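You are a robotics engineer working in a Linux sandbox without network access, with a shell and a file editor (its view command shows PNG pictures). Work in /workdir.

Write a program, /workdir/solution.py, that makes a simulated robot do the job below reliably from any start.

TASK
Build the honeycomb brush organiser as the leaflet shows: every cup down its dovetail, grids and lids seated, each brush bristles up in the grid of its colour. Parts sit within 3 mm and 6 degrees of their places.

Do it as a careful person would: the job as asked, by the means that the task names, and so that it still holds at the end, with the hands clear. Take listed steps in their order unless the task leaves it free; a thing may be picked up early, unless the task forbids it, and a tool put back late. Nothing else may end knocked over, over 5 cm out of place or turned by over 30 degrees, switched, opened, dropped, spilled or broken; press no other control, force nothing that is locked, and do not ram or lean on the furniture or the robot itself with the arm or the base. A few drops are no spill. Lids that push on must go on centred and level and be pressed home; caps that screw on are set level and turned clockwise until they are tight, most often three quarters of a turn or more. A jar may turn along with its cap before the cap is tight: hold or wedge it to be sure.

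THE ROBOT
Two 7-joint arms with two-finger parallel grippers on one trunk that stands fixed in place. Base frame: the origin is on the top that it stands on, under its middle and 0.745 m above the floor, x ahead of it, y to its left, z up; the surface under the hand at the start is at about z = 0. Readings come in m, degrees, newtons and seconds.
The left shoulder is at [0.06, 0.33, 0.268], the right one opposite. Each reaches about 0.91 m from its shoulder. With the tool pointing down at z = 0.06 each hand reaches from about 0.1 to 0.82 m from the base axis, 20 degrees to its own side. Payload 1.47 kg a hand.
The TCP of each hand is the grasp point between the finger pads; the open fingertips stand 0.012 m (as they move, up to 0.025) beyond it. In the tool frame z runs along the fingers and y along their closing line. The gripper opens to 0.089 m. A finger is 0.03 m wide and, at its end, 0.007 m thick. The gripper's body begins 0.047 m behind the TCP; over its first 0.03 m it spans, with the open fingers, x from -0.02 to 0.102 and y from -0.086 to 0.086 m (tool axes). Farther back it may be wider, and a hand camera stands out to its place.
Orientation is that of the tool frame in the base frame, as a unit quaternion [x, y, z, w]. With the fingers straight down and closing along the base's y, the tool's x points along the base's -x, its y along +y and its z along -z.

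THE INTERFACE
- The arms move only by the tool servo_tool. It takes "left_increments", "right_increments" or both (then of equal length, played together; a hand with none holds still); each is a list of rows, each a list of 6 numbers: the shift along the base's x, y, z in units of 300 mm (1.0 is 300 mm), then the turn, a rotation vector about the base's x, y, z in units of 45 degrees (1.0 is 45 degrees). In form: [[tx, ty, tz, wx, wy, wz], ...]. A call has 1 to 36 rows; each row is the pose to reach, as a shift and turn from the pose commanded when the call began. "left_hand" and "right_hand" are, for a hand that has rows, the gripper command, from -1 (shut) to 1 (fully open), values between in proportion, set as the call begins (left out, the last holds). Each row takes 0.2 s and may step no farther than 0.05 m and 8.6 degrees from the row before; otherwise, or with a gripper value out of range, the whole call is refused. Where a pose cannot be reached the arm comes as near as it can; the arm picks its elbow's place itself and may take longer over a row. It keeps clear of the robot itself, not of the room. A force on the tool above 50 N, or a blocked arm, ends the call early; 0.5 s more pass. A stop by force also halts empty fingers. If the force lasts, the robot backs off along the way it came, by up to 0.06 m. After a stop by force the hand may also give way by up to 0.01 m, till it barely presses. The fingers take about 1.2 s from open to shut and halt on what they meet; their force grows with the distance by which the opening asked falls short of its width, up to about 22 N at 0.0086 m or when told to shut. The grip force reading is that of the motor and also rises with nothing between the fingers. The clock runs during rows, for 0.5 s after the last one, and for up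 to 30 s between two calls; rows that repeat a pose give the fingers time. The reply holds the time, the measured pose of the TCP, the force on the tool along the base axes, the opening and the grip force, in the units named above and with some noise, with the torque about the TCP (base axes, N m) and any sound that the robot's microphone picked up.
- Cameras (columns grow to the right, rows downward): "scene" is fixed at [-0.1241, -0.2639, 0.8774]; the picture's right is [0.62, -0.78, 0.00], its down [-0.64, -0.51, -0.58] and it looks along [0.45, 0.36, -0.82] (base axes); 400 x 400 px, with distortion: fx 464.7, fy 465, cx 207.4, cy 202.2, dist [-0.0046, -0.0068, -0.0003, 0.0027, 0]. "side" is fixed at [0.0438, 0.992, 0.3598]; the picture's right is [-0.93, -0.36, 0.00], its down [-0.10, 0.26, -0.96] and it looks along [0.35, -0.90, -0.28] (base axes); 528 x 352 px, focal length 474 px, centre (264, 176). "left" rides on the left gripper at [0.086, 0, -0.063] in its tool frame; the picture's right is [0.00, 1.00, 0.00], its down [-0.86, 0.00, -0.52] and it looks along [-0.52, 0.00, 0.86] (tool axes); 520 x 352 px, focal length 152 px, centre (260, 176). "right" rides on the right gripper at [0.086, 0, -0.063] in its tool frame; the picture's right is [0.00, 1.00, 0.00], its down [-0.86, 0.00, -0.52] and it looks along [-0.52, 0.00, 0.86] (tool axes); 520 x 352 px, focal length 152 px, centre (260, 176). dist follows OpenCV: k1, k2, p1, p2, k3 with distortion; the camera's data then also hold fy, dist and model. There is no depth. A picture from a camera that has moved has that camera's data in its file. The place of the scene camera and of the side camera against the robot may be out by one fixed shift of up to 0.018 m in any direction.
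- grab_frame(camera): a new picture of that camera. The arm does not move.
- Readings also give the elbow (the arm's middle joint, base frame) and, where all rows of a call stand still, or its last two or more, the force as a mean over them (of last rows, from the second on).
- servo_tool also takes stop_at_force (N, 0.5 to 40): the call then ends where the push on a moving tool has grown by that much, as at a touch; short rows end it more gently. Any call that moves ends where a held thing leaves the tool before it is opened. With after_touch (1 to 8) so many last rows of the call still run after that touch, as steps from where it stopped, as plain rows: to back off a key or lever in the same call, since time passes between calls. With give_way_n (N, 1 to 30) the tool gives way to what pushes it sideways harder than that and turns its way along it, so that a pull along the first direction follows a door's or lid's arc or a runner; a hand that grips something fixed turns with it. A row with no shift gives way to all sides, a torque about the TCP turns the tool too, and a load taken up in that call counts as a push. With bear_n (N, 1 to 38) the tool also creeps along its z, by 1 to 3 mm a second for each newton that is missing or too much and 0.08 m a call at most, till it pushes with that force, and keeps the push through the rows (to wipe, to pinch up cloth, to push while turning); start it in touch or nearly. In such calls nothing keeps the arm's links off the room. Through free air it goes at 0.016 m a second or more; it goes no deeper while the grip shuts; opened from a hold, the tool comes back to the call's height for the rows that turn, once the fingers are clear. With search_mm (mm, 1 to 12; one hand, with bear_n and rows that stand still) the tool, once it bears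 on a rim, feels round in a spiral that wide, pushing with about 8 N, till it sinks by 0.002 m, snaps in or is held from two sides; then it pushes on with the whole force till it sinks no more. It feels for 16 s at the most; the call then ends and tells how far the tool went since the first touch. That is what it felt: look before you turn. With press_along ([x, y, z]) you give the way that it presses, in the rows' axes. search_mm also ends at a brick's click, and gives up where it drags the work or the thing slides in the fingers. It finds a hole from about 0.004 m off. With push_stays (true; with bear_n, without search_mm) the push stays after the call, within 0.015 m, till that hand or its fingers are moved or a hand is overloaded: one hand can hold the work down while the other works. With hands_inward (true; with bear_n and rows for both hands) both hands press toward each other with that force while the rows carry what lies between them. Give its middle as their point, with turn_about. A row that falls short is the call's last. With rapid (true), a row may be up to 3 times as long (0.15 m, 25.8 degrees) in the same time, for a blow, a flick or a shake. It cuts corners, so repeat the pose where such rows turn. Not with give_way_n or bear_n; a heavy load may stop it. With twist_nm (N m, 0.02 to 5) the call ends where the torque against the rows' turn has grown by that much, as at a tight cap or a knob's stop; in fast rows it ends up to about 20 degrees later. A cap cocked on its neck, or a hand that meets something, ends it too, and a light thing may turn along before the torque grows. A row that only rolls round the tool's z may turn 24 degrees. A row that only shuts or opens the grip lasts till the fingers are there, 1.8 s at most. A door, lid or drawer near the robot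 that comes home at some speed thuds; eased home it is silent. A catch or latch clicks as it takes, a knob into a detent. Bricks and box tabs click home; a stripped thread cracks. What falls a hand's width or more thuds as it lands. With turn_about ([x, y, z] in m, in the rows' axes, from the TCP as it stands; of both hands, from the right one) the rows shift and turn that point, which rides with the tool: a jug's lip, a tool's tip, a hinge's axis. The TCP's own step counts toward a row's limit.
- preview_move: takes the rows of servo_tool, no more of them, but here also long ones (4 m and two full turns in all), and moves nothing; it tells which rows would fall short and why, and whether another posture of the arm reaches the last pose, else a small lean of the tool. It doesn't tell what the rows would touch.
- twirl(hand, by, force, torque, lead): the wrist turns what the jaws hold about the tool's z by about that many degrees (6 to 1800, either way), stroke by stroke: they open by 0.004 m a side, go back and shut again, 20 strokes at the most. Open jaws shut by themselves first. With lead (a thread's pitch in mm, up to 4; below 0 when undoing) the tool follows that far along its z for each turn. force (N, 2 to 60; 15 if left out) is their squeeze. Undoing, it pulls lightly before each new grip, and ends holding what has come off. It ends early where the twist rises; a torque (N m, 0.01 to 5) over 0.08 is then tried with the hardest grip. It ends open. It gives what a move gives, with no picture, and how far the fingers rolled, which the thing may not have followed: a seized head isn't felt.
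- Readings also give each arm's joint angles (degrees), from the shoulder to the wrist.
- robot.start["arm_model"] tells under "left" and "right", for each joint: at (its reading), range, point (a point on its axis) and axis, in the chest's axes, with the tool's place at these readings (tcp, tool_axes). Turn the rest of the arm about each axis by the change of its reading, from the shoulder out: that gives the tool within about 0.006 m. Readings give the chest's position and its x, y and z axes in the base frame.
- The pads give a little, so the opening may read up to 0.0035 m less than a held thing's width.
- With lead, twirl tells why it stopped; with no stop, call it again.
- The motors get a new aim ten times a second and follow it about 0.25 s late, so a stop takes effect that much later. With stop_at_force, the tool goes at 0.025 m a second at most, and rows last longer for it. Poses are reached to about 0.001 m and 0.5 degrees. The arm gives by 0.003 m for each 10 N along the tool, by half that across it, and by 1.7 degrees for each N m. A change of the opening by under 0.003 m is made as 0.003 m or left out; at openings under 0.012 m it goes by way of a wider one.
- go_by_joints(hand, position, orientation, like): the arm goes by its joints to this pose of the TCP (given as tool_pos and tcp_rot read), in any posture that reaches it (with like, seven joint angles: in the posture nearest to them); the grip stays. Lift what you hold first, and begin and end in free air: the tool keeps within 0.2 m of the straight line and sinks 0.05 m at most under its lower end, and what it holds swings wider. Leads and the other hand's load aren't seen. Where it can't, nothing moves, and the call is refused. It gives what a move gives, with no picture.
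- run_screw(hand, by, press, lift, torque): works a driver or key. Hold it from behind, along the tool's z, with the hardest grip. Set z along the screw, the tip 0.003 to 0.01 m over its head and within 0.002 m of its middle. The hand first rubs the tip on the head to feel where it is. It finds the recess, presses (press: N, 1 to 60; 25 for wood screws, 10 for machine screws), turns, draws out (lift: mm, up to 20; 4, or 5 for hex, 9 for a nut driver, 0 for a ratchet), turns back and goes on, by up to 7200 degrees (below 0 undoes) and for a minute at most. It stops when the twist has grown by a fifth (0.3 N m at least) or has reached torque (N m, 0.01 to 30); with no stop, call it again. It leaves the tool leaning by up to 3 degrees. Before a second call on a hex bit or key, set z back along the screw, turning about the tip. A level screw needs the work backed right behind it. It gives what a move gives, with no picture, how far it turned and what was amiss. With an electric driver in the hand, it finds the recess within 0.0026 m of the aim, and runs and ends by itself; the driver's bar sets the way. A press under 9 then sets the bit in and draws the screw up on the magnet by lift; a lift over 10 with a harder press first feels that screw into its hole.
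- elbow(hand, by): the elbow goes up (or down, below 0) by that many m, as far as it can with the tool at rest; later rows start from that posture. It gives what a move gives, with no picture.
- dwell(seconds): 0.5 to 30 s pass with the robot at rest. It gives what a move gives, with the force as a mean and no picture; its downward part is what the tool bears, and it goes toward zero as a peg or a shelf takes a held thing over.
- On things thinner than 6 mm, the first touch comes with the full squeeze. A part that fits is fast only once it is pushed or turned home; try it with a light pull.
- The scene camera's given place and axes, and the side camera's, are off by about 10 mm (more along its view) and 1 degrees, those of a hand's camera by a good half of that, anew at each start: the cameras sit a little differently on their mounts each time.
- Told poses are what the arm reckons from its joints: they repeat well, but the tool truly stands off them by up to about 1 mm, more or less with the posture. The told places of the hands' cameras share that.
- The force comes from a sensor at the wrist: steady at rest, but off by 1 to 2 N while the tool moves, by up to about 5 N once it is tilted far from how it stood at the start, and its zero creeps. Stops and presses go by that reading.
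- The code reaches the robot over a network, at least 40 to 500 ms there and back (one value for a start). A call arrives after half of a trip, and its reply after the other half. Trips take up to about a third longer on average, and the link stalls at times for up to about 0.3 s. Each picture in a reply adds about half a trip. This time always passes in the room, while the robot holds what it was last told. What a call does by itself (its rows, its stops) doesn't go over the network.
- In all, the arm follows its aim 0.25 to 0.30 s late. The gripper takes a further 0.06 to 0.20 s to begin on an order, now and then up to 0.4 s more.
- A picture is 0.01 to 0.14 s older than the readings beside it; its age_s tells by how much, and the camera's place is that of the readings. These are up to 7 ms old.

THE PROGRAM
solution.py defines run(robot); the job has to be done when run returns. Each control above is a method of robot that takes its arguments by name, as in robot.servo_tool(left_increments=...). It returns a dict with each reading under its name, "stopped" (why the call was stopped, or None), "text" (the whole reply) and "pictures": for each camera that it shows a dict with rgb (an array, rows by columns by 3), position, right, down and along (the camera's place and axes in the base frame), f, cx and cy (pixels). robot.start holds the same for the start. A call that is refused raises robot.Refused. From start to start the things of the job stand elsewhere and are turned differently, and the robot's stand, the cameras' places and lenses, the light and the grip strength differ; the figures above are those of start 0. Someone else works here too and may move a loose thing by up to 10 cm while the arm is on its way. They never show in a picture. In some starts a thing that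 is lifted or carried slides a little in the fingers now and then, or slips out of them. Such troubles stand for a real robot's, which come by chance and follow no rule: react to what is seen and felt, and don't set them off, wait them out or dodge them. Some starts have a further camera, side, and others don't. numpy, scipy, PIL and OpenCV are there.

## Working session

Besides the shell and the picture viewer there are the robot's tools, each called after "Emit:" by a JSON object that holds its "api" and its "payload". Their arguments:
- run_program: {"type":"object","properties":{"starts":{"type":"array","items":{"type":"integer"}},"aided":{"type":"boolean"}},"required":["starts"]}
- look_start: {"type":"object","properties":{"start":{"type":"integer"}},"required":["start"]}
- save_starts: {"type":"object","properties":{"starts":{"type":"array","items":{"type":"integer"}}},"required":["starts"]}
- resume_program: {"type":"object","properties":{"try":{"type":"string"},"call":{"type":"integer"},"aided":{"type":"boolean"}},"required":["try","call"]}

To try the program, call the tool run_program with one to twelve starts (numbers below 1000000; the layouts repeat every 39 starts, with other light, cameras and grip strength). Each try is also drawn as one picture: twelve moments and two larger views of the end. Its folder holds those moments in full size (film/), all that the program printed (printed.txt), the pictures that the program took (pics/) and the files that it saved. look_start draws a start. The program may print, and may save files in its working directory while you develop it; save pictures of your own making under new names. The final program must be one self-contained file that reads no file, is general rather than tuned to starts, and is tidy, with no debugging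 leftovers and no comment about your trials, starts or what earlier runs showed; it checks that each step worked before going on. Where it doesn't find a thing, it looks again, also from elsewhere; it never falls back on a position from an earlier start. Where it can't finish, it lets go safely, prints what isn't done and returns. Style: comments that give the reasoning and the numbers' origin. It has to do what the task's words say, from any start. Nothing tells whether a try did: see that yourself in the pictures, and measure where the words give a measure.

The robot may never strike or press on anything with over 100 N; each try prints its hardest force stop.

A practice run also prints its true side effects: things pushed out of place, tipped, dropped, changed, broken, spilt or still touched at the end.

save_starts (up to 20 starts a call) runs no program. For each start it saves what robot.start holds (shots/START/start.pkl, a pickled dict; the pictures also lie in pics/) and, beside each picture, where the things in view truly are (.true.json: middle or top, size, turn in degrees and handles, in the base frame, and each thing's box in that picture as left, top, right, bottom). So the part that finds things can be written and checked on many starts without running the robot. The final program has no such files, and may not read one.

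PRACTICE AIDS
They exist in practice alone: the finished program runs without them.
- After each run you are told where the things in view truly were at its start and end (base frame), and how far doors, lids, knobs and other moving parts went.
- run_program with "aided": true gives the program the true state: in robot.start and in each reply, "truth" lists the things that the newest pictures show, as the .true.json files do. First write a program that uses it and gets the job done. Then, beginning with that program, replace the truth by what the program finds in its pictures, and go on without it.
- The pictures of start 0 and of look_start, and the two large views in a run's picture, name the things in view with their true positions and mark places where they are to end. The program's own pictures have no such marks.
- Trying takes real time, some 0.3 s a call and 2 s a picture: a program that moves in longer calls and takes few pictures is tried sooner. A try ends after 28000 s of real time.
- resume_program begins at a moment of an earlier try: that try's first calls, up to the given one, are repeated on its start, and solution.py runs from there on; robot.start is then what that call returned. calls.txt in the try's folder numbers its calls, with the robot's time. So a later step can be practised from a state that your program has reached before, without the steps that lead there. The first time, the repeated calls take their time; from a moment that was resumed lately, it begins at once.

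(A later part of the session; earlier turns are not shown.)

```bash
cd /workdir && sed -n 1,330p src/h_job.py
```

```text
# ----------------------------------------------------------------------------
# The organiser, as the leaflet shows it.
# ----------------------------------------------------------------------------
class Slot:
    """A place in the organiser, given from the part that carries it. period: the turn after which a part is alike."""

    def __init__(self, kind, base, offset, period):
        self.kind, self.base, self.offset, self.period = kind, base, offset, period
        self.thing = None

    @property
    def pose(self):
        return self.base.thing.pose @ self.offset

    @property
    def depth(self):
        """How far a part goes down from where it would land if it missed."""
        if self.kind in BRUSHES:
            return LID_TOP - self.offset[2, 3]
        return HUB_TOP - PLATE_TOP if self.kind in CUPS else PLUG

    def targets(self):
        """The part's equal poses, each with its cost. The last cup's neighbours leave the fingers no
        room to take it all the way: it is let go with its rail wholly in the dovetail."""
        if self.kind in CUPS:
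            return [(self.pose, 0)] + [(lifted(self.pose, lift), 1 + 100 * lift) for lift in (0.014, 0.017, 0.020)]
        return [(self.pose @ spin(z=turn), 0) for turn in range(0, 360, self.period)]

    def feelers(self, outward, ahead, misses):
        """The offsets at which to try for the opening, given the ways out from the hub and toward the camera."""
        if self.kind in BRUSHES:
            # A hole takes a tip from 3.3 mm off. After a first miss it is better to measure the tip again.
            return [heading(bearing(ahead) + side) * 0.0035 * (k > 0) for k, side in enumerate((0, 0, 180, 90, 270)[:5 if misses else 1])]
        # A cup is not tried farther out, where its rail would pass the slot by.
        sides = (0, 180, 90, 270) if self.kind in CUPS else (0, 0, 120, 240, 60, 180, 300)
        return [heading(bearing(outward) + side) * 0.0018 * (k > 0) for k, side in enumerate(sides)]

    def seat(self, thing):
        self.thing, thing.slot = thing, self

    def vacate(self):
        self.thing.slot, self.thing = None, None


def leaflet_steps(stand):
    """The leaflet's steps, each a list of slots. Angles are about the hub: 0 is to the right, 90 the back."""
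    root = Slot("stand", None, None, 60)
    root.seat(stand)
    cups = {angle: Slot(kind, root, spin(z=angle) @ shift(SEAT_RADIUS, 0, PLATE_TOP) @ spin(z=180), 360)
            for kind, angles in (("tall", (60, 120)), ("medium", (0, 180)), ("low", (240, 300))) for angle in angles}
    covers = [Slot(kind, cups[angle], shift(z=CUP_HEIGHT[cups[angle].kind] - PLUG) @ spin(z=180 - angle), 60 if kind == "lid" else 120)
              for kind, angle in (("lid", 240), ("lid", 300), ("lid", 0), ("lid", 180), ("black grid", 120), ("purple grid", 60))]
    floor = CUP_FLOOR + PLUG - CUP_HEIGHT["tall"]
    brushes = [Slot(grid.kind.replace("grid", "brush"), grid, pose(heading(hole) * HOLE_RING + UP * floor), 15)
               for grid in covers[4:] for hole in HOLE_ANGLES]
    return [[slot for slot in cups.values() if slot.kind == kind] for kind in CUPS] + [covers, brushes]


def resting_places(thing, spots):
    """Poses, with their costs, in which a part can be put down to be taken anew: upright if the hand
    can manage it, else as near to that as will do."""
    if thing.kind in CUPS:      # on its side, it lies on a flat other than the rail's
        ways = [(0, 0, 0)] + [(90, roll, 4) for roll in (60, 120, 180, 240, 300) if tilt_of(thing.pose) > 110]
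    elif thing.kind in COVERS:  # from 50 degrees it still drops back onto its plug
        ways = [(0, 0, 0)] + [(tilt, roll, tilt / 15) for tilt in (25, 50) for roll in range(0, 360, 30) if tilt_of(thing.pose) > 60]
    else:
        ways = [(90, roll, 0) for roll in range(0, 360, 15)]
    places = []
    for (rank, spot), (tilt, roll, cost), yaw in itertools.product(enumerate(spots), ways, range(0, 360, 45)):
        place = pose(spot, rotation((0, 0, yaw)) @ rotation((0, tilt, 0)) @ rotation((0, 0, roll))) @ shift(*-thing.shape.middle)
        places.append((lifted(place, -apply(place, thing.shape.skin)[:, 2].min()), cost + 0.3 * rank))
    return places


# ----------------------------------------------------------------------------
# The job.
# ----------------------------------------------------------------------------
TRIES = 9           # for one slot; putting a part down to take it anew counts as one
ROUNDS = 3          # of building and inspecting
RAIL_MARGIN = 10    # in rail votes: a rail in full view earns about that much from one picture
TOUCH = 5           # N: well above the 1 to 2 N by which the reading is off in motion


class Job:
    def __init__(self, robot):
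        self.arms = [Arm(robot, "left"), Arm(robot, "right")]
        self.world = World()
        self.planner = Planner(self.world, self.arms)
        self.busy = self.arms[1]    # the one arm that is not at rest
        self.steps, self.doubtful = [], []
        self.scans = 0
        self.lost_at = None         # where a part was last known that has gone from there

    # Getting about.
    def use(self, arm):
        if arm is not self.busy:
            self.travel(self.planner.rests[self.busy])
            self.busy = arm

    def move(self, arm, goal, near):
        """Swing the arm to goal, in a posture near the given one."""
        self.use(arm)
        joints = arm.solve(goal, near)
        stops = arm.allows(joints) and self.planner.route(arm, goal, joints)
        log("travel", arm.name, show(goal), np.round(joints).astype(int).tolist() if stops else None, stops and len(stops)) #DEV
        if not stops:
            raise Unreachable("the %s arm has no clear way to its goal" % arm.name)
        for stop in stops[:-1]:
            arm.swing(arm.forward(stop)[0], stop)
        arm.swing(goal, joints)

    def travel(self, station, goal=None):
        """Go to a station, or to a goal above it; one that proves out of reach is not planned for again."""
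        try:
            self.move(station.arm, station.tool if goal is None else goal, station.joints)
        except Unreachable:
            self.planner.refused.append(station)
            raise

    def rise(self, arm, stand_off=0.0):
        """Draw the hand back along its fingers, then lift it above the things."""
        backed = arm.aim @ shift(z=-stand_off)
        goal = self.planner.above(backed, arm.gap, self.planner.space(arm.held), load_of(arm.held, arm.grasp))
        if stand_off:
            arm.glide(backed, 0.06)
        if gap_between(goal, backed)[0] > 0.002:
            arm.glide(goal, 0.1)

    def peek(self, arm, point, height, back, sides, pitch):
        """A picture from a viewpoint, as a list: empty if the arm cannot get there."""
        station = self.planner.viewpoint(arm, point, height, back, sides, pitch)
        with contextlib.suppress(Unreachable):
            if station:
                self.travel(station)
                return [arm.look()]
        return []

    def look_round(self, arm, point, count=3):
        """Pictures of a point from several sides. The lens is wide: the hand need not come nearer than 0.26 m to its foot."""
        way = (point - arm.shoulder) * (1, 1, 0)
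        point = point + unit(way) * max(0, 0.26 - np.linalg.norm(way))
        outward = bearing(way) + 25 * (self.scans % 3)
        sides = np.linspace(-120, 120, count) * (1 if (arm.joints[6] > 0) == (arm.name == "right") else -1)
        return [view for side in sides
                for view in self.peek(arm, point, 0.25, 0.08, outward + side + np.array([0, 25, -25]), 5)]

    def nearer_arm(self, point):
        return self.busy if self.busy.held else self.arms[int(point[1] < -0.05)]

    # Finding things.
    def scan(self, arm):
        """Pictures from 0.3 m up, in a zigzag over the arm's half of the table. Each new scan takes other places."""
        ys = np.arange(0.1, 0.7, 0.08) if arm.name == "left" else np.arange(-0.36, 0.1, 0.08)
        views = []
        for k, y in enumerate(ys + 0.02 * (self.scans // 2)):
            point = np.array([0.25 if (k + self.scans) % 2 else 0.41, y, 0])
            views += self.peek(arm, point, 0.3, 0, bearing(arm.shoulder - point) + np.array([35, -35, 80, -80]), 15)
        return views

    def calibrate(self, arm, middle, views):
        """Take the hub from four sides and slants, and fit the camera's place on the hand to that."""
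        outward = bearing(middle - arm.shoulder)
        for side, pitch, back, height in ((120, 10, 0.02, 0.29), (40, -25, 0.07, 0.23), (-40, 0, 0.05, 0.275), (-120, -25, 0.09, 0.23)):
            side *= 1 if arm.name == "left" else -1
            for turn in (0, 30, -30):
                taken = self.peek(arm, middle, height, back, [outward + side + turn], pitch)
                views += taken
                if taken:
                    break
        fits = [(view, find_stand([view], middle, 0.025)) for view in views
                if view.arm is arm and np.linalg.norm((view.camera[:3, 3] - middle)[:2]) < 0.2]
        sightings = [(view, fit.pose) for view, fit in fits if fit]
        if len(sightings) < 2:
            raise Setback("the %s camera does not see the stand well enough" % arm.name)
        if self.world.stand:
            fit = calibrate(arm, sightings, self.world.stand.pose, 0.7)
        else:
            start = upright(np.median([place[:3, 3] for _, place in sightings], axis=0) * (1, 1, 0), yaw_of(sightings[-1][1]))
            fit = calibrate(arm, sightings, start, 10)
        log("calibrated", arm.name, len(sightings), "%.2f" % fit.support, show(fit.pose), diff(np.eye(4), arm.camera_error)) #DEV
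        if fit.support < 0.45:
            arm.camera_error = np.eye(4)
            raise Setback("the %s camera's views of the stand do not agree" % arm.name)
        return fit.pose

    def survey(self):
        """Find the stand, calibrate both cameras on it, and find the leaflet and the parts."""
        left, right = self.arms
        self.world.things.clear()
        self.world.stand = None
        views = self.scan(left)
        fits = [find_stand([view], view.camera[:3, 3], 0.16) for view in views if view.camera[1, 3] < 0.45]
        fit = max(filter(None, fits), key=lambda fit: fit.support * np.sqrt(fit.seen), default=None)
        if not fit:
            raise Setback("the stand is not in sight")
        place = self.calibrate(left, fit.pose[:3, 3] * (1, 1, 0), views)
        # The stand is alike from six sides. Its back, for the tall cups, is the side away from the robot.
        self.world.stand = self.world.add("stand", like_turn(place, spin(z=-90)))
        views += self.scan(right)
        self.calibrate(right, place[:3, 3], views)
        leaflet = find_leaflet(views)
        if not leaflet:
            raise Setback("the leaflet is not in sight")
        self.world.add("leaflet", leaflet.pose)
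        self.world.note_bare_table(views)
        self.steps = leaflet_steps(self.world.stand)
        self.world.seek(views, CUPS + COVERS)
        self.report() #DEV
        brushes = self.world.of_kind(*BRUSHES)
        if brushes and any(map(self.world.missing, BRUSHES)):     # in their rack they hide each other
            self.search_near(np.mean([brush.middle for brush in brushes], axis=0), ())
        if any(map(self.world.missing, KIT)):
            self.search_table(CUPS + COVERS)

    def report(self): #DEV
        log("world", "; ".join(t.kind + show(t.pose) + (str(t.rail_votes.round().astype(int).tolist()) if t.kind in CUPS else "") for t in self.world.things), "missing", [k for k in KIT if self.world.missing(k)]) #DEV

    def search_table(self, may_lie):
        self.scans += 1
        views = [view for arm in (self.busy, self.planner.other(self.busy)) for view in self.scan(arm)]
        self.world.review(views)
        self.world.seek(views, may_lie)
        self.report() #DEV

    def search_near(self, point, may_lie=KIT):
        """Look for missing parts round a point: someone may have moved one by 0.1 m, or it fell there."""
        views = self.look_round(self.nearer_arm(point), point, 4)
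        self.world.review(views)
        self.world.seek(views, may_lie, np.maximum(point[:2] - 0.15, TABLE[0]), np.minimum(point[:2] + 0.15, TABLE[1]))
        self.report() #DEV

    def lose(self, thing, why):
        self.world.things.remove(thing)
        self.lost_at = thing.middle
        raise Setback("the %s %s" % (thing.kind, why))

    def sight(self, arm, thing):
        """Settle a loose part's pose in a new picture."""
        view, others, before = arm.look(), self.world.bodies(thing), thing.pose
        slack = (2, 2, 1, 1.5, 1.5, 0.01) if thing.kind in BRUSHES else (3, 3, 2, 3, 3, 4)
        fit = refine(fitting_shape(thing.kind), thing.pose, [view], others, slack)
        log("sight", thing.kind, "%.2f %d" % (fit.support, fit.seen), "like %.2f" % likeness(thing.kind, fit.pose, [view], others), diff(before, fit.pose)) #DEV
        if fit.support < 0.35:
            self.lose(thing, "is not where it was")
        thing.pose = fit.pose
        if thing.kind in CUPS:
            thing.weigh_rail([view], others)
            log("rail", thing.rail_votes.round().astype(int).tolist()) #DEV
        if gap_between(before, thing.pose)[1] > 20:
            raise Setback("the %s is turned otherwise than it seemed" % thing.kind)

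    def follow_stand(self, arm, view):
        if not self.world.track_stand([view]):
            self.rise(arm)
            self.world.track_stand(self.look_round(arm, self.world.stand.pose[:3, 3]), search_round=True)
            raise Setback("the stand is not where it was")

    def sight_held(self, arm, view):
        """Measure how the part sits in the fingers. Tells whether that is sure: a brush's tip has to show where it was expected."""
        thing, grasp, sure = arm.held, arm.grasp, True
        if arm.gap < grasp.width - 0.005:
            raise Setback("the fingers have closed further")
        before = view.tool @ inverse(grasp.taken) #DEV
        if thing.kind in BRUSHES:
            thing.pose, tip = fit_held_brush(thing.shape, view, grasp.tool)
            sure = tip is not None and abs(tip) < 0.002
        else:
            # Each fit starts anew from how the part was taken, so that the pictures' errors do not add up.
            fit, slid = fit_held(thing.shape, view, grasp.taken, 5 if thing.kind in COVERS else 0.7)
            thing.pose = fit.pose
            if slid:
                grasp.taken = inverse(fit.pose) @ view.tool
                log("slid") #DEV
        log("held", thing.kind, diff(inverse(view.tool) @ before, inverse(view.tool) @ thing.pose), truly(thing)) #DEV
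        grasp.tool = inverse(thing.pose) @ view.tool
        return sure

    def show_tip(self, arm):
        """Hold a brush at other places until its tip stands out against what lies behind it."""
        start, joints = arm.aim, arm.joints
        aside = np.cross(UP, start[:3, 0])
        for rise, across in ((0.04, 0), (0.02, 0.05), (0.02, -0.05), (0.08, 0), (0.06, 0.1), (0.06, -0.1)):
            with contextlib.suppress(Unreachable):
                self.move(arm, pose(UP * rise + unit(aside) * across) @ start, joints)
                if self.sight_held(arm, arm.look()):
                    break
        self.move(arm, start, joints)

    # Taking and leaving parts.
    def pick(self, thing, grasp, station):
        arm = station.arm

        def backed():
            return thing.pose @ grasp.tool @ shift(z=-grasp.stand_off)

        self.travel(station, self.planner.above(lifted(backed(), 0.04), grasp.opening, self.planner.space()))
        arm.set_gap(grasp.opening)
        self.sight(arm, thing)
        if not arm.can_follow([backed(), thing.pose @ grasp.tool]):
            self.planner.refused.append(station)
            raise Unreachable("the %s hand cannot get down to the %s" % (arm.name, thing.kind))
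        arm.glide(backed(), 0.1)
        self.sight(arm, thing)
        if gap_between(arm.tool, backed())[0] > 0.0015:
            arm.glide(backed())
        left = arm.probe(thing.pose @ grasp.tool, TOUCH)
        log("down", diff(thing.pose @ grasp.tool, arm.tool), arm.force) #DEV
        if left > 0.003:
            self.rise(arm, grasp.stand_off)
            self.lose(thing, "or something beside it stopped the fingers")
        arm.set_gap(0)
        log("grip %.4f" % arm.gap, arm.force) #DEV
        if not -0.0045 < arm.gap - grasp.width < 0.003:     # the pads give by up to 3.5 mm
            arm.set_gap(grasp.opening)
            self.rise(arm, grasp.stand_off)
            self.lose(thing, "is not between the fingers")
        # The jaws centre the part, whatever the pictures said.
        held = inverse(arm.tool) @ thing.pose
        held[1, 3] = inverse(grasp.tool)[1, 3]
        held[:3, :3] = grasp.tool[:3, :3].T
        arm.held, arm.grasp = thing, copy.copy(grasp)
        arm.grasp.tool = arm.grasp.taken = inverse(held)
        self.rise(arm)

    def let_go(self, arm):
        thing, grasp = arm.held, arm.grasp
        thing.pose = arm.tool @ inverse(grasp.tool)
        arm.held = None
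```

```bash
cd /workdir && sed -n 330,640p src/h_job.py
```

```text
        arm.held = None
        arm.set_gap(grasp.width + RELEASE)
        self.rise(arm, grasp.stand_off)
        return thing

    def put_down(self, arm):
        """Put the held part on a free spot of the table."""
        thing = arm.held
        places = resting_places(thing, self.world.free_spots(thing))
        way = self.planner.transfer([thing], places, arm, firm=False)
        if not way:
            raise Setback("there is no spot to put the %s down" % thing.kind)
        _, grasp, _, k, station = way
        log("put down", thing.kind, show(places[k][0])) #DEV
        self.travel(station, self.planner.above(station.tool, arm.gap, self.planner.space(thing), load_of(thing, grasp)))
        self.sight_held(arm, arm.look())
        rest = places[k][0] @ grasp.tool
        arm.glide(lifted(rest, 0.025), 0.1)
        arm.probe(lifted(rest, -0.001), 3)
        self.let_go(arm)
        self.sight(arm, thing)

    def aim_at(self, arm, slot):
        """Measure the held part and its place in one picture, so that the camera's errors cancel."""
        view = arm.look()
        sure = self.sight_held(arm, view)
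        self.follow_stand(arm, view)
        base = slot.base.thing
        if base is not self.world.stand:
            fit = refine(base.shape, base.pose, [view], self.world.bodies(base), (0.7, 0.7, 0.01, 0.01, 0.01, 1), NARROW)
            log("base %.2f %d" % (fit.support, fit.seen), diff(base.pose, fit.pose)) #DEV
            if fit.support > 0.4:
                base.pose = fit.pose
        return sure

    def insert(self, slot, k, station, misses):
        arm = station.arm
        thing, space = arm.held, self.planner.space(arm.held)
        lift = slot.targets()[k][0][2, 3] - slot.pose[2, 3]

        def over(height, out=0.0):
            """The tool's pose with the part at height above its seat, and that far out from the hub."""
            outward = unit((slot.pose - self.world.stand.pose)[:3, 3] * (1, 1, 0))
            return pose(UP * (height - lift) + outward * out) @ slot.targets()[k][0] @ arm.grasp.tool

        def check_plan():
            distance, angle = gap_between(over(lift), station.tool)
            if distance > 0.008 or angle > 8:
                raise Setback("the %s or its place has shifted" % thing.kind)

        self.travel(station, self.planner.above(station.tool, arm.gap, space, load_of(thing, arm.grasp)))
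        if not self.aim_at(arm, slot):
            self.show_tip(arm)
        check_plan()
        # Wait just above what borders on the way down; a cover, higher, so as not to hide its cup.
        wait = space.top(slot.pose[:3, 3], 0.009 if slot.kind in BRUSHES else 0.036) + 0.007 - slot.pose[2, 3]
        wait = max(wait, 0.042 * (slot.kind in COVERS))
        # A neighbour may lean 3 mm into the way. So cups and covers come down farther out, and move in at the last.
        out = 0.006 * (slot.kind not in BRUSHES)
        if not arm.can_follow([over(wait, out), over(lift)]):
            self.planner.refused.append(station)
            raise Unreachable("the %s hand cannot get down to the stand" % arm.name)
        for _ in range(3):
            arm.glide(over(wait, out), 0.08)
            self.aim_at(arm, slot)
            check_plan()
            distance, angle = gap_between(arm.tool, over(wait, out))
            if distance < 0.002 and angle < 1.5:
                break
        entry = slot.depth + 0.006
        if arm.probe(over(entry, out), TOUCH) > 0.004:
            raise Setback("something is in the way of the %s" % thing.kind)
        for aside in slot.feelers(unit((over(0, 1) - over(0))[:3, 3]), arm.aim[:3, 0], misses):
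            arm.settle(pose(aside) @ over(entry))
            log("entry", np.round(aside * 1000, 1), diff(over(entry), arm.tool), arm.force) #DEV
            if (self.lower_brush if slot.kind in BRUSHES else self.push_home)(arm, slot, over(lift)):
                break
            arm.glide(lifted(arm.aim, over(entry)[2, 3] - arm.aim[2, 3]))
        else:
            raise Setback("the %s does not find its way in" % thing.kind)
        self.let_go(arm)
        view = arm.look()
        self.follow_stand(arm, view)
        # Taking a part out again is the greater risk, so one picture alone does not condemn it.
        if not (self.is_seated(thing, slot, [view]) or self.is_seated(thing, slot, self.look_round(arm, thing.middle))):
            self.lose(thing, "is not seated")
        slot.seat(thing)

    def push_home(self, arm, slot, seat):
        """Lower a cup or cover until it bears, with the tool about at seat. False if it does not enter."""
        def short():
            return arm.tool[2, 3] - seat[2, 3]

        def height():
            return (arm.tool @ inverse(arm.grasp.tool))[2, 3] - slot.pose[2, 3]

        def lower(force, **options):
            arm.probe(lifted(arm.aim, seat[2, 3] - beyond - arm.aim[2, 3]), force, **options)
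            log("lower", force, diff(seat, arm.tool), arm.force) #DEV

        # One camera judges heights to 3 mm. So aim that far past the seat, unless the part is to be let go above it.
        beyond = 0.003 * (height() - short() < 0.005)
        lower(TOUCH)
        if height() > slot.depth - 0.003:
            lower(2 * TOUCH)        # enough for a chamfer to push a cup along its play
        if height() > slot.depth - 0.003:
            return False
        # What has entered and rubs is pushed harder, the hand yielding sideways so that it does not bind.
        if short() > 0.0015 or slot.kind in COVERS:
            lower(12, give_way_n=2)
        if short() > 0.003:
            lower(25, give_way_n=2)
        if short() > 0.0045 or np.linalg.norm((arm.tool - seat)[:2, 3]) > 0.004:
            raise Setback("the %s does not go down into its place" % slot.kind)
        return True

    def lower_brush(self, arm, slot, seat):
        """Lower a brush to just over the cup's floor. False if it lands on the grid instead."""
        def lower(height, *touch, **options):
            arm.probe(lifted(arm.aim, seat[2, 3] + height - arm.aim[2, 3]), *touch, **options)
            log("lower", touch, diff(seat, arm.tool), arm.force) #DEV
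            return arm.tool[2, 3] - seat[2, 3] - height < 0.004

        # A stop takes 0.25 s. At 8 mm a second the push stays so light that the brush does not pivot in the fingers.
        if not lower(slot.depth - 0.009, 3, 0.008):
            return False
        if not (lower(0.003, TOUCH) or lower(0.003, 2 * TOUCH, give_way_n=1.5)):
            raise Setback("the %s does not go down into its place" % slot.kind)
        return True

    def is_seated(self, thing, slot, views):
        """Measure a part against its place. Once in, its fit holds it within 1.5 mm, and the pictures add up to 2.5 mm."""
        others = self.world.bodies(thing)
        # It lies anywhere between where it was let go and its seat.
        fall = thing.pose[2, 3] - slot.pose[2, 3]
        fits = [refine(thing.shape, lifted(thing.pose, -drop), views, others, (2, 2, 3, 3, 3, 0.01 if thing.kind in BRUSHES else 3))
                for drop in np.linspace(fall, 0, int(abs(fall) / 0.004) + 1)]
        fit = max(fits, key=lambda fit: fit.support)
        fit.pose, middle = like_turn(fit.pose, slot.pose, slot.period), shift(*thing.shape.middle * UP)
        distance, angle = gap_between(fit.pose @ middle, slot.pose @ middle)
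        angle = tilt_of(fit.pose) if thing.kind in BRUSHES else angle
        log("seated?", thing.kind, "%.2f %d" % (fit.support, fit.seen), diff(slot.pose @ middle, fit.pose @ middle)) #DEV
        if fit.support < 0.3 or distance > 0.004 or angle > 5:
            return False
        if thing.kind in CUPS:      # a rail that shows on an outer side is not in the dovetail
            votes = sum(rail_votes(thing.kind, fit.pose, view, others) for view in views)
            log("rail after", votes.round().astype(int).tolist()) #DEV
            if votes[2:5].max() > RAIL_MARGIN:
                return False
        level = pose((*fit.pose[:2, 3], slot.pose[2, 3]), slot.pose[:3, :3])
        thing.pose = refine(thing.shape, level, views, others, (1.5, 1.5, 0.01, 0.01, 0.01, 2), NARROW).pose
        return True

    # The order of work.
    def in_the_way(self, slot):
        """Loose parts that lie in a slot or over it."""
        reach = 0.012 if slot.kind in BRUSHES else 0.036
        return [thing for thing in self.world.loose() if thing is not self.busy.held
                and np.hypot(*(thing.skin - slot.pose[:3, 3]).T[:2]).min() < reach]

    def fetch(self, slot):
        """Take a part for the slot; failing that, one that has to be put elsewhere first."""
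        if self.lost_at is not None:
            point, self.lost_at = self.lost_at, None
            self.search_near(point)
        if not self.world.loose(slot.kind):
            self.search_table([slot.kind])
        parts, blockers = self.world.loose(slot.kind), self.in_the_way(slot)
        if not parts:
            raise Setback("no %s is in sight" % slot.kind)
        for cup in parts if slot.kind in CUPS else ():
            if cup.rail_votes[0] - cup.rail_votes[1:].max() < RAIL_MARGIN:
                cup.weigh_rail(self.look_round(self.nearer_arm(cup.middle), cup.middle), self.world.bodies(cup))
                log("more rail", cup.rail_votes.round().astype(int).tolist()) #DEV
        way = self.planner.transfer([part for part in parts if set(blockers) <= {part}], slot.targets(), self.busy)
        neighbours = [thing for thing in self.world.loose(*CUPS, *COVERS) if thing not in parts
                      and min(np.linalg.norm(thing.middle - part.middle) for part in parts) < 0.1]
        for thing in blockers + parts + neighbours:
            places = resting_places(thing, self.world.free_spots(thing)) if not way else None
            way = way or self.planner.transfer([thing], places, self.busy, firm=False)
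        if not way:
            self.search_near(parts[0].middle)
            raise Setback("no grasp fits a %s" % slot.kind)
        thing, grasp, station, _, end = way
        log("PICK", thing.kind, show(thing.pose), station.arm.name, "grasp", show(grasp.tool @ spin(x=180)), "cost %.1f %.1f %.1f" % (grasp.cost, station.cost, end.cost), "F" * int(station.joints[5] < 0), "to", show(end.tool @ inverse(grasp.tool))) #DEV
        self.pick(thing, grasp, station)

    def deliver(self, slot, misses):
        """Fit the held part. Where that is not on, or has failed again and again, put it down to take it anew."""
        arm = self.busy
        way = (arm.held.kind == slot.kind and misses < 4 and not self.in_the_way(slot)
               and self.planner.transfer([arm.held], slot.targets(), arm))
        if way:
            self.insert(slot, way[3], way[4], misses)
        else:
            self.put_down(arm)

    def recover(self):
        """After a setback: learn whether the hand still holds its part, and lift it clear."""
        arm = self.busy
        if arm.held:
            arm.set_gap(0)
            if arm.gap < 0.004:
                self.world.things.remove(arm.held)
                self.lost_at, arm.held = arm.tool[:3, 3], None
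                print("The part has slipped out of the fingers.")
        self.rise(arm)

    def attempt(self, step):
        try:
            step()
            return True
        except Setback as setback:
            print("Setback: %s." % setback)
            self.count = getattr(self, "count", 0) + 1 #DEV
            if self.count > 14: raise SystemError("dev abort") #DEV
        try:
            self.recover()
        except Setback as setback:
            print("Setback: %s." % setback)
        return False

    def fill(self, slot):
        misses = 0
        for _ in range(TRIES):
            if slot.thing or not slot.base.thing:
                return
            if not self.busy.held:
                misses = 0
                self.attempt(lambda: self.fetch(slot))
            if self.busy.held:
                misses += not self.attempt(lambda: self.deliver(slot, misses))

    def slots(self):
        return [slot for step in self.steps for slot in step]

    def inspect(self):
        """Look the organiser over from all round, and take up again what is out of its place."""
        middle = self.world.stand.pose[:3, 3]
        views = self.look_round(self.arms[0], middle, 4)
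        if not (self.world.track_stand(views) or self.world.track_stand(views, search_round=True)):
            raise Setback("the stand is not where it was")
        self.doubtful = []
        for slot in reversed(self.slots()):
            thing = slot.thing
            if (thing and judge(thing.shape, thing.pose, views, self.world.bodies(thing)).seen > 25
                    and not self.is_seated(thing, slot, views)):
                if any(other.thing and other.base is slot for other in self.slots()):
                    self.doubtful.append(slot)      # it carries others, which sit well
                else:
                    slot.vacate()
                    self.world.things.remove(thing)
                    self.lost_at = middle

    def empty_hand(self):
        """Put down what is held; failing a good spot, right where the hand is, by touch."""
        arm = self.busy
        for _ in range(2):
            if arm.held:
                self.attempt(lambda: self.put_down(arm))
        if arm.held:
            arm.probe(lifted(arm.aim, -lowest(arm.aim, arm.gap, load_of(arm.held, arm.grasp))), 3)
            self.let_go(arm)

    def work(self):
        for self.scans in range(3):
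            if self.attempt(self.survey):
                break
        for _ in range(ROUNDS if self.steps else 0):
            for step in self.steps:
                for slot in self.planner.order([slot for slot in step if slot.base.thing and not slot.thing]):
                    self.fill(slot)
            self.attempt(self.empty_hand)
            self.attempt(self.inspect)
            if all(slot.thing for slot in self.slots()):
                break

    def finish(self):
        self.attempt(self.empty_hand)
        self.attempt(lambda: self.travel(self.planner.rests[self.busy]))
        undone = [slot.kind for slot in self.slots() if not slot.thing or slot in self.doubtful]
        if not self.steps:
            print("Not done: nothing is built, as the stand or the leaflet was not found.")
        elif undone:
            print("Not done: these parts are not in their places: %s." % ", ".join(undone))
        else:
            print("Done: all 18 parts are in their places.")


def run(robot):
    job = Job(robot)
    global JOB; JOB = job #DEV
    try:
        job.work()
    finally:
        job.count = -9 #DEV
        job.finish()
```

```bash
cd /workdir && cat src/e_finding.py src/f_world.py
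```

```text
# ----------------------------------------------------------------------------
# Finding the stand, and on it the true place of a hand's camera.
# ----------------------------------------------------------------------------
STAND = SHAPES["stand"]
HUB_MARKS = STAND.marks[STAND.marks[:, 2] > HUB_TOP - 1e-4]
SIXTH_TURNS = [rotation((0, 0, yaw)) for yaw in range(0, 60, 10)]
FOUND = 0.55    # support of true fits lies above 0.65, that of false ones below 0.45


def like_turn(place, model, period=60):
    """Of a symmetric thing's equal poses, the one turned most like the model."""
    turn = bearing(place[:3, :3].T @ model[:3, 0])
    return place @ spin(z=turn - wrap(turn, period))


def find_stand(views, middle, radius, others=(), slack=(8, 8, 8, 1, 1, 8)):
    """The stand within radius of middle, or None. By default it may seem sunk or aslant, as it
    does to a camera that is not yet calibrated."""
    places = lattice((-radius, -radius, 0), (radius, radius, 0), 0.0025) + (*middle[:2], 0)
    scores, turns = search(lambda view, turn: HUB_MARKS, SIXTH_TURNS, places, views, 1.0)
    fits = [refine(STAND, pose(places[k], SIXTH_TURNS[turns[k]]), views, others, slack, WIDE + NARROW)
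            for k in peaks(scores, places, 0.015, 2 + int(radius / 0.02))]
    return max((fit for fit in fits if fit.support > FOUND and fit.seen > 30), key=lambda fit: fit.support, default=None)


def find_moved(shape, place, views, others):
    """The stand with what is built on it, within 0.12 m and 60 degrees of place; or None."""
    places = lattice((-0.12, -0.12, 0), (0.12, 0.12, 0), 0.003) + place[:3, 3]
    turns = [rotation((0, 0, yaw)) @ place[:3, :3] for yaw in range(-60, 61, 5)]
    marks = shape.edges(UP)
    marks = marks[(marks[:, 2] > 0.05) & (np.abs(marks[:, 5]) < 0.1) & ~shape.hides(UP, marks[:, :3])]     # the rims
    scores, best = search(lambda view, turn: marks[::len(marks) // 200 + 1], turns, places, views, 1.0)
    fits = [refine(shape, pose(places[k], turns[best[k]]), views, others, ON_TABLE) for k in peaks(scores, places, 0.015, 6)]
    return max((fit for fit in fits if fit.support > FOUND - 0.1), key=lambda fit: fit.support, default=None)


def calibrate(arm, sightings, stand, stand_slack):
    """Find how the camera sits on its mount from (view, the stand's pose by that view alone).

    Gives the fit of the stand, which may shift and turn on the table by about stand_slack.
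    """
    slack = np.array([6, 6, 12, 0.7, 0.7, 0.7, stand_slack, stand_slack, stand_slack])   # the mounts' stated scatter
    corners = np.array([(*corner, z) for corner in hexagon(FLAT)[::2] for z in (PLATE_TOP, HUB_TOP)])
    seen = [apply(inverse(view.camera) @ like_turn(place, stand), corners) for view, place in sightings]
    views = [view for view, _ in sightings]

    def moved(x):
        return stand @ nudge((x[6], x[7], 0, 0, 0, x[8]))

    def misfit(x):
        gaps = [apply(view.told @ nudge(x), points) - apply(moved(x), corners) for view, points in zip(views, seen)]
        return np.concatenate([np.ravel(gaps) / 0.002, x / slack])

    # First make the single sightings agree, which brings the edges within reach; then fit the edges.
    rough = optimize.least_squares(misfit, np.zeros(9), loss="soft_l1").x
    for spans in (WIDE, NARROW):
        arm.camera_error = nudge(rough)
        terms = [(view, view.visible_edges(STAND, moved(rough)),
                  lambda x, told=view.told: inverse(told @ nudge(rough + x)) @ moved(rough + x)) for view in views]
        rough = rough + adjust(terms, slack, spans)
    arm.camera_error = nudge(rough)
    return judge(STAND, moved(rough), views)


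# ----------------------------------------------------------------------------
# Finding the other things.
# ----------------------------------------------------------------------------
def nearest(views, point, most, within=0.42):
    """The views that have point in the picture from close by."""
    ranked = sorted(views, key=lambda view: -view.nearness(point))
    return [view for view in ranked if np.linalg.norm(view.camera[:3, 3] - point) < within
            and view.colour_votes(point, "white")][:most]


def find_leaflet(views):
    """The leaflet leans back by 30 degrees on an easel, somewhere along the back of the table."""
    shape, places = SHAPES["leaflet"], lattice((0.42, 0.0, 0), (0.6, 0.44, 0), 0.004)
    turns = [rotation((0, 0, yaw)) @ rotation((0, 30, 0)) for yaw in range(-14, 15, 2)]
    scores, best = search(lambda view, turn: shape.marks[::2], turns, places, views)
    k = scores.argmax()
    fit = refine(shape, pose(places[k], turns[best[k]]), views, slack=(3, 3, 1, 0.3, 0.5, 1), pivot=np.eye(4))
    return fit if fit.support > 0.35 else None      # its thin lines bear less than a body's edges


def attitudes(tilts, step, rolls):
    """Turns that tilt a thing's axis by each of tilts, toward all sides, step degrees apart."""
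    return [rotation((0, 0, side)) @ rotation((0, tilt, 0)) @ rotation((0, 0, roll)) for tilt in tilts
            for side in np.linspace(0, 360, max(1, round(360 * np.sin(np.radians(tilt)) / step)), endpoint=False)
            for roll in rolls]


def ways_to_rest(kind, fallen):
    """How a cup or cover may lie: the height of a point on its axis, the heights above the table at
    which that point may be, the part's turns, and colours that have to show near that point."""
    paint = SHAPES[kind].paint
    standing = attitudes((0, 14), 14, range(0, 60, 10))     # one foot on the board's edge tilts a part
    if kind in CUPS:
        height = CUP_HEIGHT[kind]
        if fallen:
            ball = UP * height / 2 + 0.015 * np.vstack([np.eye(3), -np.eye(3)])
            turns = attitudes((30, 45, 60, 75, 90), 10, (0, 30))
            return height / 2, np.arange(0.026, 0.058, 0.004), turns, {COLOUR[kind]: ball}
        return height, [height + 0.001, height + 0.007], standing, paint
    if fallen:
        turns = attitudes((0, 15, 30, 50, 70, 90), 16, range(0, 60, 15))
        return LID_TOP, np.arange(0.012, 0.125, 0.004), turns, {"warm": [UP * 0.019], COLOUR[kind]: 0.4 * paint[COLOUR[kind]]}
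    return LID_TOP, np.arange(0.012, 0.025, 0.004), standing, paint


def colour_share(views, points, colour):
    """How much of points (places by points by 3) has the colour, over the views that show them."""
    agree, total = 0.0, 0.05
    for view in views:
        votes, near = view.colour_votes(points, colour), view.nearness(points[:, 0])
        agree, total = agree + (votes > 0).mean(axis=1) * near, total + (votes != 0).mean(axis=1) * near
    return agree / total


def likeness(kind, place, views, others):
    """How well the worst of a part's colours shows where it should; 1 if none of it is in sight."""
    shares = []
    for colour, points in SHAPES[kind].paint.items():
        points = apply(place, points)
        votes = np.concatenate([view.colour_votes(points, colour)[view.shows(points, others)] for view in views])
        shares.append(((votes > 0).sum() + 0.5) / ((votes != 0).sum() + 0.5))
    return min(shares)


def fitting_shape(kind):
    """Loose cups are fitted without their rail, whose side is judged afterwards."""
    return PLAIN_CUPS.get(kind, SHAPES[kind])


def guesses(kind, fallen, views, low, high, is_taken, most):
    """Rough poses at which the pictures suggest a cup or cover of this kind, the likeliest first."""
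    shape, (anchor, heights, turns, paint) = fitting_shape(kind), ways_to_rest(kind, fallen)
    step = 0.004 if fallen and kind in CUPS else 0.003
    cells = {}
    for height in heights:
        places = lattice((*low, height), (*high, height), step)
        for colour, points in paint.items():
            places = places[colour_share(views, places[:, None] + points - UP * anchor, colour) > 0.45]
        for place in places[~is_taken(places)]:
            cells.setdefault(tuple(place // 0.07), []).append(place)
    found = []
    # Which edges are in sight, and where an outline runs, is worked out once for each cell of places.
    for places in map(np.array, cells.values()):
        middle = places.mean(axis=0)

        def marks_for(view, turn):
            eye = turn.T @ (view.camera[:3, 3] - middle) + UP * anchor
            marks = shape.edges(eye)
            marks = marks[np.abs(marks[:, 2] - anchor) < (0.03 if kind in CUPS and not fallen else 0.07)]
            return marks[~shape.hides(eye, marks[:, :3])] - (0, 0, anchor, 0, 0, 0, 0)

        scores, best = search(marks_for, turns, places, nearest(views, middle, 4))
        found += [(scores[k], *places[k], best[k]) for k in peaks(scores, places, 0.012, 3)]
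    found = np.array(found).reshape(-1, 5)
    return [pose(found[k, 1:4], turns[int(found[k, 4])]) @ shift(z=-anchor)
            for k in peaks(found[:, 0], found[:, 1:4], 0.012, most)]


def brush_guesses(kind, fallen, views, low, high, is_taken, most):
    """The same for a brush: a straight rod of the handle's colour that runs into a ferrule."""
    anchor, colour = 0.085, COLOUR[kind]
    axes = np.array([turn[:, 2] for turn in attitudes(range(0, 101, 5) if fallen else [0], 5, [0])])
    found = [np.zeros((0, 7))]
    for height in np.arange(0.005, 0.13, 0.003) if fallen else [anchor + BOARD_TOP]:
        places = lattice((*low, height), (*high, height), 0.003 if fallen else 0.002)
        places = places[colour_share(views, places[:, None], colour) > (0.6 if fallen else 0.4)]
        places = places[~is_taken(places)]
        above_table = axes[np.minimum(height - axes[:, 2] * anchor, height + axes[:, 2] * 0.07) > -0.002]
        for some in np.array_split(places, len(places) * len(above_table) // 30000 + 1):
            rods = np.hstack([np.repeat(some, len(above_table), axis=0), np.tile(above_table, (len(some), 1))])
            for along, shade in ((-0.02, colour), (0.018, colour), (np.mean(FERRULE) - anchor, "warm")):
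                rods = rods[colour_share(views, (rods[:, :3] + along * rods[:, 3:])[:, None], shade) > 0.4]
            score, total = np.zeros(len(rods)), np.full(len(rods), 2.0)
            for view in views if len(rods) else ():
                aside = np.cross(rods[:, 3:], rods[:, :3] - view.camera[:3, 3])
                aside *= HANDLE / np.linalg.norm(aside, axis=1, keepdims=True)
                marks = np.stack([np.column_stack([along * rods[:, 3:] + side * aside, rods[:, 3:], np.ones(len(rods))])
                                  for along in np.linspace(-0.03, 0.05, 8) for side in (-1, 1)], axis=1)
                agreement, weight = sweep(view, marks, rods[:, :3], 1.0)
                score, total = score + agreement * view.nearness(rods[:, :3]), total + weight * view.nearness(rods[:, :3])
            found.append(np.column_stack([score / total, rods]))
    found = np.vstack(found)
    return [pose(found[k, 1:4], turn_onto(UP, found[k, 4:])) @ shift(z=-anchor)
            for k in peaks(found[:, 0], found[:, 1:4], 0.012, most)]


def look_alikes(kind, place):
    """Poses that a rough search cannot tell from place."""
    if kind in CUPS:
        ends = (np.eye(4), shift(z=CUP_HEIGHT[kind]) @ spin(x=180))
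        return [place @ end @ spin(z=roll) for end in ends for roll in range(0, 60, 15 if 40 < tilt_of(place) < 140 else 60)]
    return [place, place @ spin(z=60)] if "grid" in kind else [place]


def best_fit(kind, place, views, others):
    """The best of the look-alikes; a toppled cup more likely leans mouth up, which settles a near tie."""
    shape = fitting_shape(kind)
    views = nearest(views, apply(place, shape.middle), 6)
    fits = [refine(shape, alike, views, others) for alike in look_alikes(kind, place)]
    fit = max(fits, key=lambda fit: fit.support + 0.02 * fit.pose[2, 2])
    fit = refine(shape, fit.pose, views, others, spans=NARROW)
    fit.likeness = likeness(kind, fit.pose, views, others) if views else 0
    return fit


def rail_votes(kind, place, view, others):
    """For each of a cup's six sides, how much the picture speaks for the rail being there.

    Edges that a rail would show count for it where they are found, and against it where not.
    """
    votes = []
    for side in range(0, 360, 60):
        trial = place @ spin(z=side)
        fit = judge(RAIL_ALONE, trial, [view], [(PLAIN_CUPS[kind], place), *others])
        votes.append((fit.support - 0.35) * fit.seen)
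    return np.array(votes)


# ----------------------------------------------------------------------------
# A part in the fingers: it can shift along the pads and pivot between them.
# ----------------------------------------------------------------------------
def fit_held(shape, view, tool, roll):
    """Fit a cup or cover that was taken with the tool at this pose in its frame. Tells also whether it has slid.

    A knob lets its cover turn by roll degrees or so.
    """
    expected, pads = view.tool @ inverse(tool), tool @ shift(z=0.015)
    fit = refine(shape, expected, [view], (), (1, 0.7, 0.7, 0.7, 1.5, roll), WIDE, pads)
    starts = [lifted(expected @ pads @ nudge((along, 0, 0, 0, pivot, 0)) @ inverse(pads), -drop)
              for along, drop, pivot in itertools.product((-5, 0, 5), (0, 0.005, 0.01, 0.015), (-12, 0, 12))]
    slid = max((refine(shape, start, [view], (), (2, 0.7, 2, 0.7, 5, roll), WIDE + NARROW, pads) for start in starts),
               key=lambda fit: fit.support)
    log("  free", "%.2f > %.2f %d" % (fit.support, slid.support, slid.seen), diff(inverse(view.tool) @ expected @ pads, inverse(view.tool) @ slid.pose @ pads)) #DEV
    return (slid, True) if slid.support > max(fit.support + 0.1, 0.4) else (fit, False)


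def tones_along(view, place, heights, aside=0.0):
    """The picture's tones at these heights of a rod, or that far beside it."""
    across = unit(np.cross(place[:3, 2], view.camera[:3, 3] - place[:3, 3]))
    spots = view.pixels(apply(inverse(view.camera), apply(place, np.outer(heights, UP)) + aside * across))
    return cv2.remap(view.tones, np.float32(spots[None]), None, cv2.INTER_LINEAR, borderMode=cv2.BORDER_REPLICATE)[0]


def ferrule_shift(view, place):
    """By how much a held brush's ferrule begins higher than its pose says: where the colour turns warm."""
    heights = FERRULE[0] + np.arange(-0.035, 0.015, 0.00025)
    red, _, blue = sum(tones_along(view, place, heights, aside) for aside in (-0.0025, 0, 0.0025)).T
    seen = heights[20 + np.convolve((red - blue) / (red + blue), np.repeat([1, -1], 20), "valid").argmax()]
    eye = apply(inverse(place), view.camera[:3, 3])
    return seen + (eye[2] - seen) * HANDLE / np.hypot(*eye[:2]) - FERRULE[0]    # that edge is on the rod's near side


def tip_shift(view, place):
    """The same for the handle's end; or None if it does not stand out from all that is round it."""
    heights = np.arange(0.08, -0.05, -0.00025)
    tones = [tones_along(view, place, heights, aside) for aside in (0, -0.0065, 0.0065)]
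    core, left, right = np.linalg.norm(tones - np.median(tones[0][heights > 0.05], axis=0), axis=2)
    # Against the handle's own tone, its shading stays under 30, a grid of its colour under 65, the table near 120.
    first = np.argmax((core > 32) & (heights < 0.05))
    contrast = core[first:first + 20].max()
    if not first or contrast < 65:
        return None
    end = first - 8 + np.argmax(core[first - 8:] > contrast / 2)
    if min(np.median(side[end - 32:end]) for side in (left, right)) < 65:
        return None
    return heights[end] + 0.0005    # a rounded end, seen aslant, looks half a millimetre longer


def fit_held_brush(shape, view, tool):
    """A held brush slides and pivots in a plane with the camera, where its outline shows neither.
    The ferrule's edge tells the one and the tip the other. Gives the pose and tip_shift."""
    pivot = pose(UP * 0.122, tool[:3, :3])
    place = refine(shape, view.tool @ inverse(tool), [view], (), (0.01, 1, 0.01, 1, 0.01, 1), WIDE, pivot).pose
    slide = ferrule_shift(view, place)
    if abs(slide) > 0.002:      # below that, the height at which it was taken is the surer
        place = place @ shift(z=slide)
    tip, eye = tip_shift(view, place), view.camera[:3, 3]
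    log("  brush slide %.1f tip" % (slide * 1000), tip and round(tip * 1000, 1)) #DEV
    if tip is not None:
        sight = unit(apply(place, UP * tip) - eye)
        place = max((place @ pivot @ spin(y=angle) @ inverse(pivot) for angle in np.arange(-25, 25, 0.1)),
                    key=lambda turned_so: unit(turned_so[:3, 3] - eye) @ sight)
    return place, tip


# ----------------------------------------------------------------------------
# What is where.
# ----------------------------------------------------------------------------
DEBUG = False #DEV
def log(*a): print("%.0f" % getattr(globals().get("DEV"), "t", 0), *a) #DEV
def diff(a, b): return "d(%.1f %.1f %.1f|%.1f %.1f %.1f)" % (*((b[:3, 3] - a[:3, 3]) * 1000), *rotvec_of(b[:3, :3] @ a[:3, :3].T)) #DEV
def truly(thing): return DEV.truly(thing) if hasattr(globals().get("DEV"), "f") else "" #DEV
def show(a): return "(%.3f %.3f %.3f y%.0f t%.0f)" % (*a[:3, 3], yaw_of(a), tilt_of(a)) #DEV
KIT = {"black brush": 3, "purple brush": 3, "tall": 2, "low": 2, "medium": 2, "purple grid": 1, "black grid": 1, "lid": 4}
TABLE = (0.08, -0.46), (0.6, 0.82)      # the part of the table that the hands can work on


class Thing:
    def __init__(self, kind, place, shape=None):
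        self.kind, self.pose, self.shape = kind, place, shape or SHAPES[kind]
        self.rail_votes = np.zeros(6)
        self.slot = None    # once it is built in

    @property
    def middle(self):
        return apply(self.pose, self.shape.middle)

    def fills(self, points):
        """Which points lie in the room that it takes up."""
        x, y, z = apply(inverse(self.pose), points).T
        if self.kind == "leaflet":
            return (x > -0.005) & (np.abs(y) < 0.22)
        radius = 0.012 if self.kind in BRUSHES else 0.032
        return (np.hypot(x, y) < radius) & (z > -0.003) & (z < 2 * self.shape.middle[2] + 0.002)

    @property
    def skin(self):
        return apply(self.pose, self.shape.skin)

    def weigh_rail(self, views, others):
        """Add what the views say about the rail, and turn the cup's x axis to the likeliest side."""
        self.rail_votes += sum(rail_votes(self.kind, self.pose, view, others) for view in views)
        side = self.rail_votes.argmax()
        self.pose, self.rail_votes = self.pose @ spin(z=60 * side), np.roll(self.rail_votes, -side)


class World:
    def __init__(self):
        self.things = []
        self.stand = self.rack = None
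        self.bare = np.zeros((0, 3))    # points of the table that neither a board nor the cloth covers

    def add(self, kind, place, shape=None):
        self.things.append(Thing(kind, place, shape))
        return self.things[-1]

    def of_kind(self, *kinds):
        return [thing for thing in self.things if thing.kind in kinds]

    def loose(self, *kinds):
        return [thing for thing in self.of_kind(*(kinds or KIT)) if not thing.slot]

    def built(self):
        return [thing for thing in self.things if thing.slot]

    def bodies(self, *but):
        return [(thing.shape, thing.pose) for thing in self.things if thing not in but]

    def missing(self, kind):
        return KIT[kind] - len(self.of_kind(kind))

    def is_taken(self, points):
        return np.any([thing.fills(points) for thing in self.things if thing.kind != "rack"], axis=0)

    def seek(self, views, may_lie, low=TABLE[0], high=TABLE[1]):
        """Look in the views for all parts that are missing: first standing, then, for the kinds in may_lie, fallen."""
        known, fits = list(self.things), {kind: [] for kind in KIT}
        # A weak fit is taken only once no fallen part explains the pictures better.
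        for (fallen, enough), kind in itertools.product(((False, 0.55), (True, 0.42)), KIT):
            guess = brush_guesses if kind in BRUSHES else guesses
            if self.missing(kind) and (kind in may_lie or not fallen):
                fits[kind] += [best_fit(kind, place, views, self.bodies())
                               for place in guess(kind, fallen, views, low, high, self.is_taken, 3 + 2 * self.missing(kind))]
            if DEBUG: print(kind,fallen,' | '.join('%.2f %.2f %d'%(f.support,f.likeness,f.seen) for f in fits[kind])) #DEV
            for fit in sorted(fits[kind], key=lambda fit: -fit.support * np.sqrt(fit.likeness)):
                middle = apply(fit.pose, SHAPES[kind].middle)
                if (self.missing(kind) and fit.support > enough - 0.08 * (kind in BRUSHES) and fit.likeness > 0.45
                        and fit.seen > 25 and not self.is_taken(middle[None])[0]):
                    self.add(kind, fit.pose)
            self.place_rack()
        # Now that it is known what hides what, fit them once more.
        for thing in self.of_kind(*KIT):
            if thing not in known:
                near, others = nearest(views, thing.middle, 6), self.bodies(thing)
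                thing.pose = refine(fitting_shape(thing.kind), thing.pose, near, others, spans=NARROW).pose
                if thing.kind in CUPS:
                    thing.weigh_rail(near, others)

    def review(self, views):
        """Settle the loose parts that the views show, and forget those that they should show but do not."""
        for thing in self.loose():
            near = nearest(views, thing.middle, 4, 0.33)
            fit = refine(fitting_shape(thing.kind), thing.pose, near, self.bodies(thing), spans=NARROW)
            if fit.seen > 40 and fit.support < 0.35:
                self.things.remove(thing)

    def track_stand(self, views, search_round=False):
        """Follow the stand and all that is built on it. Tells whether the views bear it out."""
        built, before = self.built(), self.stand.pose
        shape, others = Compound([(thing.shape, inverse(before) @ thing.pose) for thing in built]), self.bodies(*built)
        if search_round:
            fit = find_moved(shape, before, views, others)
        else:
            fit = refine(shape, before, views, others, (2, 2, 0.01, 0.01, 0.01, 2), WIDE)
        log("stand", fit and "%.2f %d" % (fit.support, fit.seen), fit and diff(before, fit.pose)) #DEV
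        if fit and fit.seen < 40:       # too little of it shows to tell
            return True
        if not fit or fit.support < 0.35:
            return False
        place = like_turn(fit.pose, before) if len(built) == 1 else fit.pose
        for thing in built:
            thing.pose = place @ inverse(before) @ thing.pose
        return True

    def note_bare_table(self, views):
        places = lattice((*TABLE[0], 0), (*TABLE[1], 0), 0.01)
        self.bare = places[colour_share(views, places[:, None], "white") > 0.7]

    def free_spots(self, *but):
        """Spots of bare table, 40 mm all round and in easy reach, those with the most room for the hand first."""
        counts = spatial.cKDTree(self.bare).query_ball_point(self.bare, 0.04, return_length=True)
        x, y, _ = self.bare.T
        spots = self.bare[(counts >= 0.9 * np.pi * 4 ** 2) & (np.abs(x - 0.33) < 0.15) & (np.hypot(x - 0.06, np.abs(y) - 0.33) > 0.25)]
        cloud = np.vstack([thing.skin for thing in self.things if thing not in but])
        room = spatial.cKDTree(cloud[:, :2]).query(spots[:, :2])[0]
        scores = (room > 0.055) * (np.minimum(room, 0.09) + 0.15 - 0.15 * np.linalg.norm(spots - self.stand.pose[:3, 3], axis=1))
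        return spots[peaks(scores, spots, 0.06, 6)]

    def place_rack(self):
        """The rack is a block that stands 20 mm out round the brushes' feet."""
        feet = [thing.pose[:2, 3] for thing in self.of_kind(*BRUSHES) if thing.slot is None and tilt_of(thing.pose) < 10]
        if len(feet) >= 5:
            middle, size, yaw = cv2.minAreaRect(np.float32(feet))
            x, y = np.array(size) / 2 + 0.021
            self.rack = self.rack or self.add("rack", None, SHAPES["lid"])
            self.rack.pose = upright((*middle, 0), yaw)
            self.rack.shape = prism_shape(rectangle(-x, x, -y, y), 0, RACK_TOP, 0.005)
```

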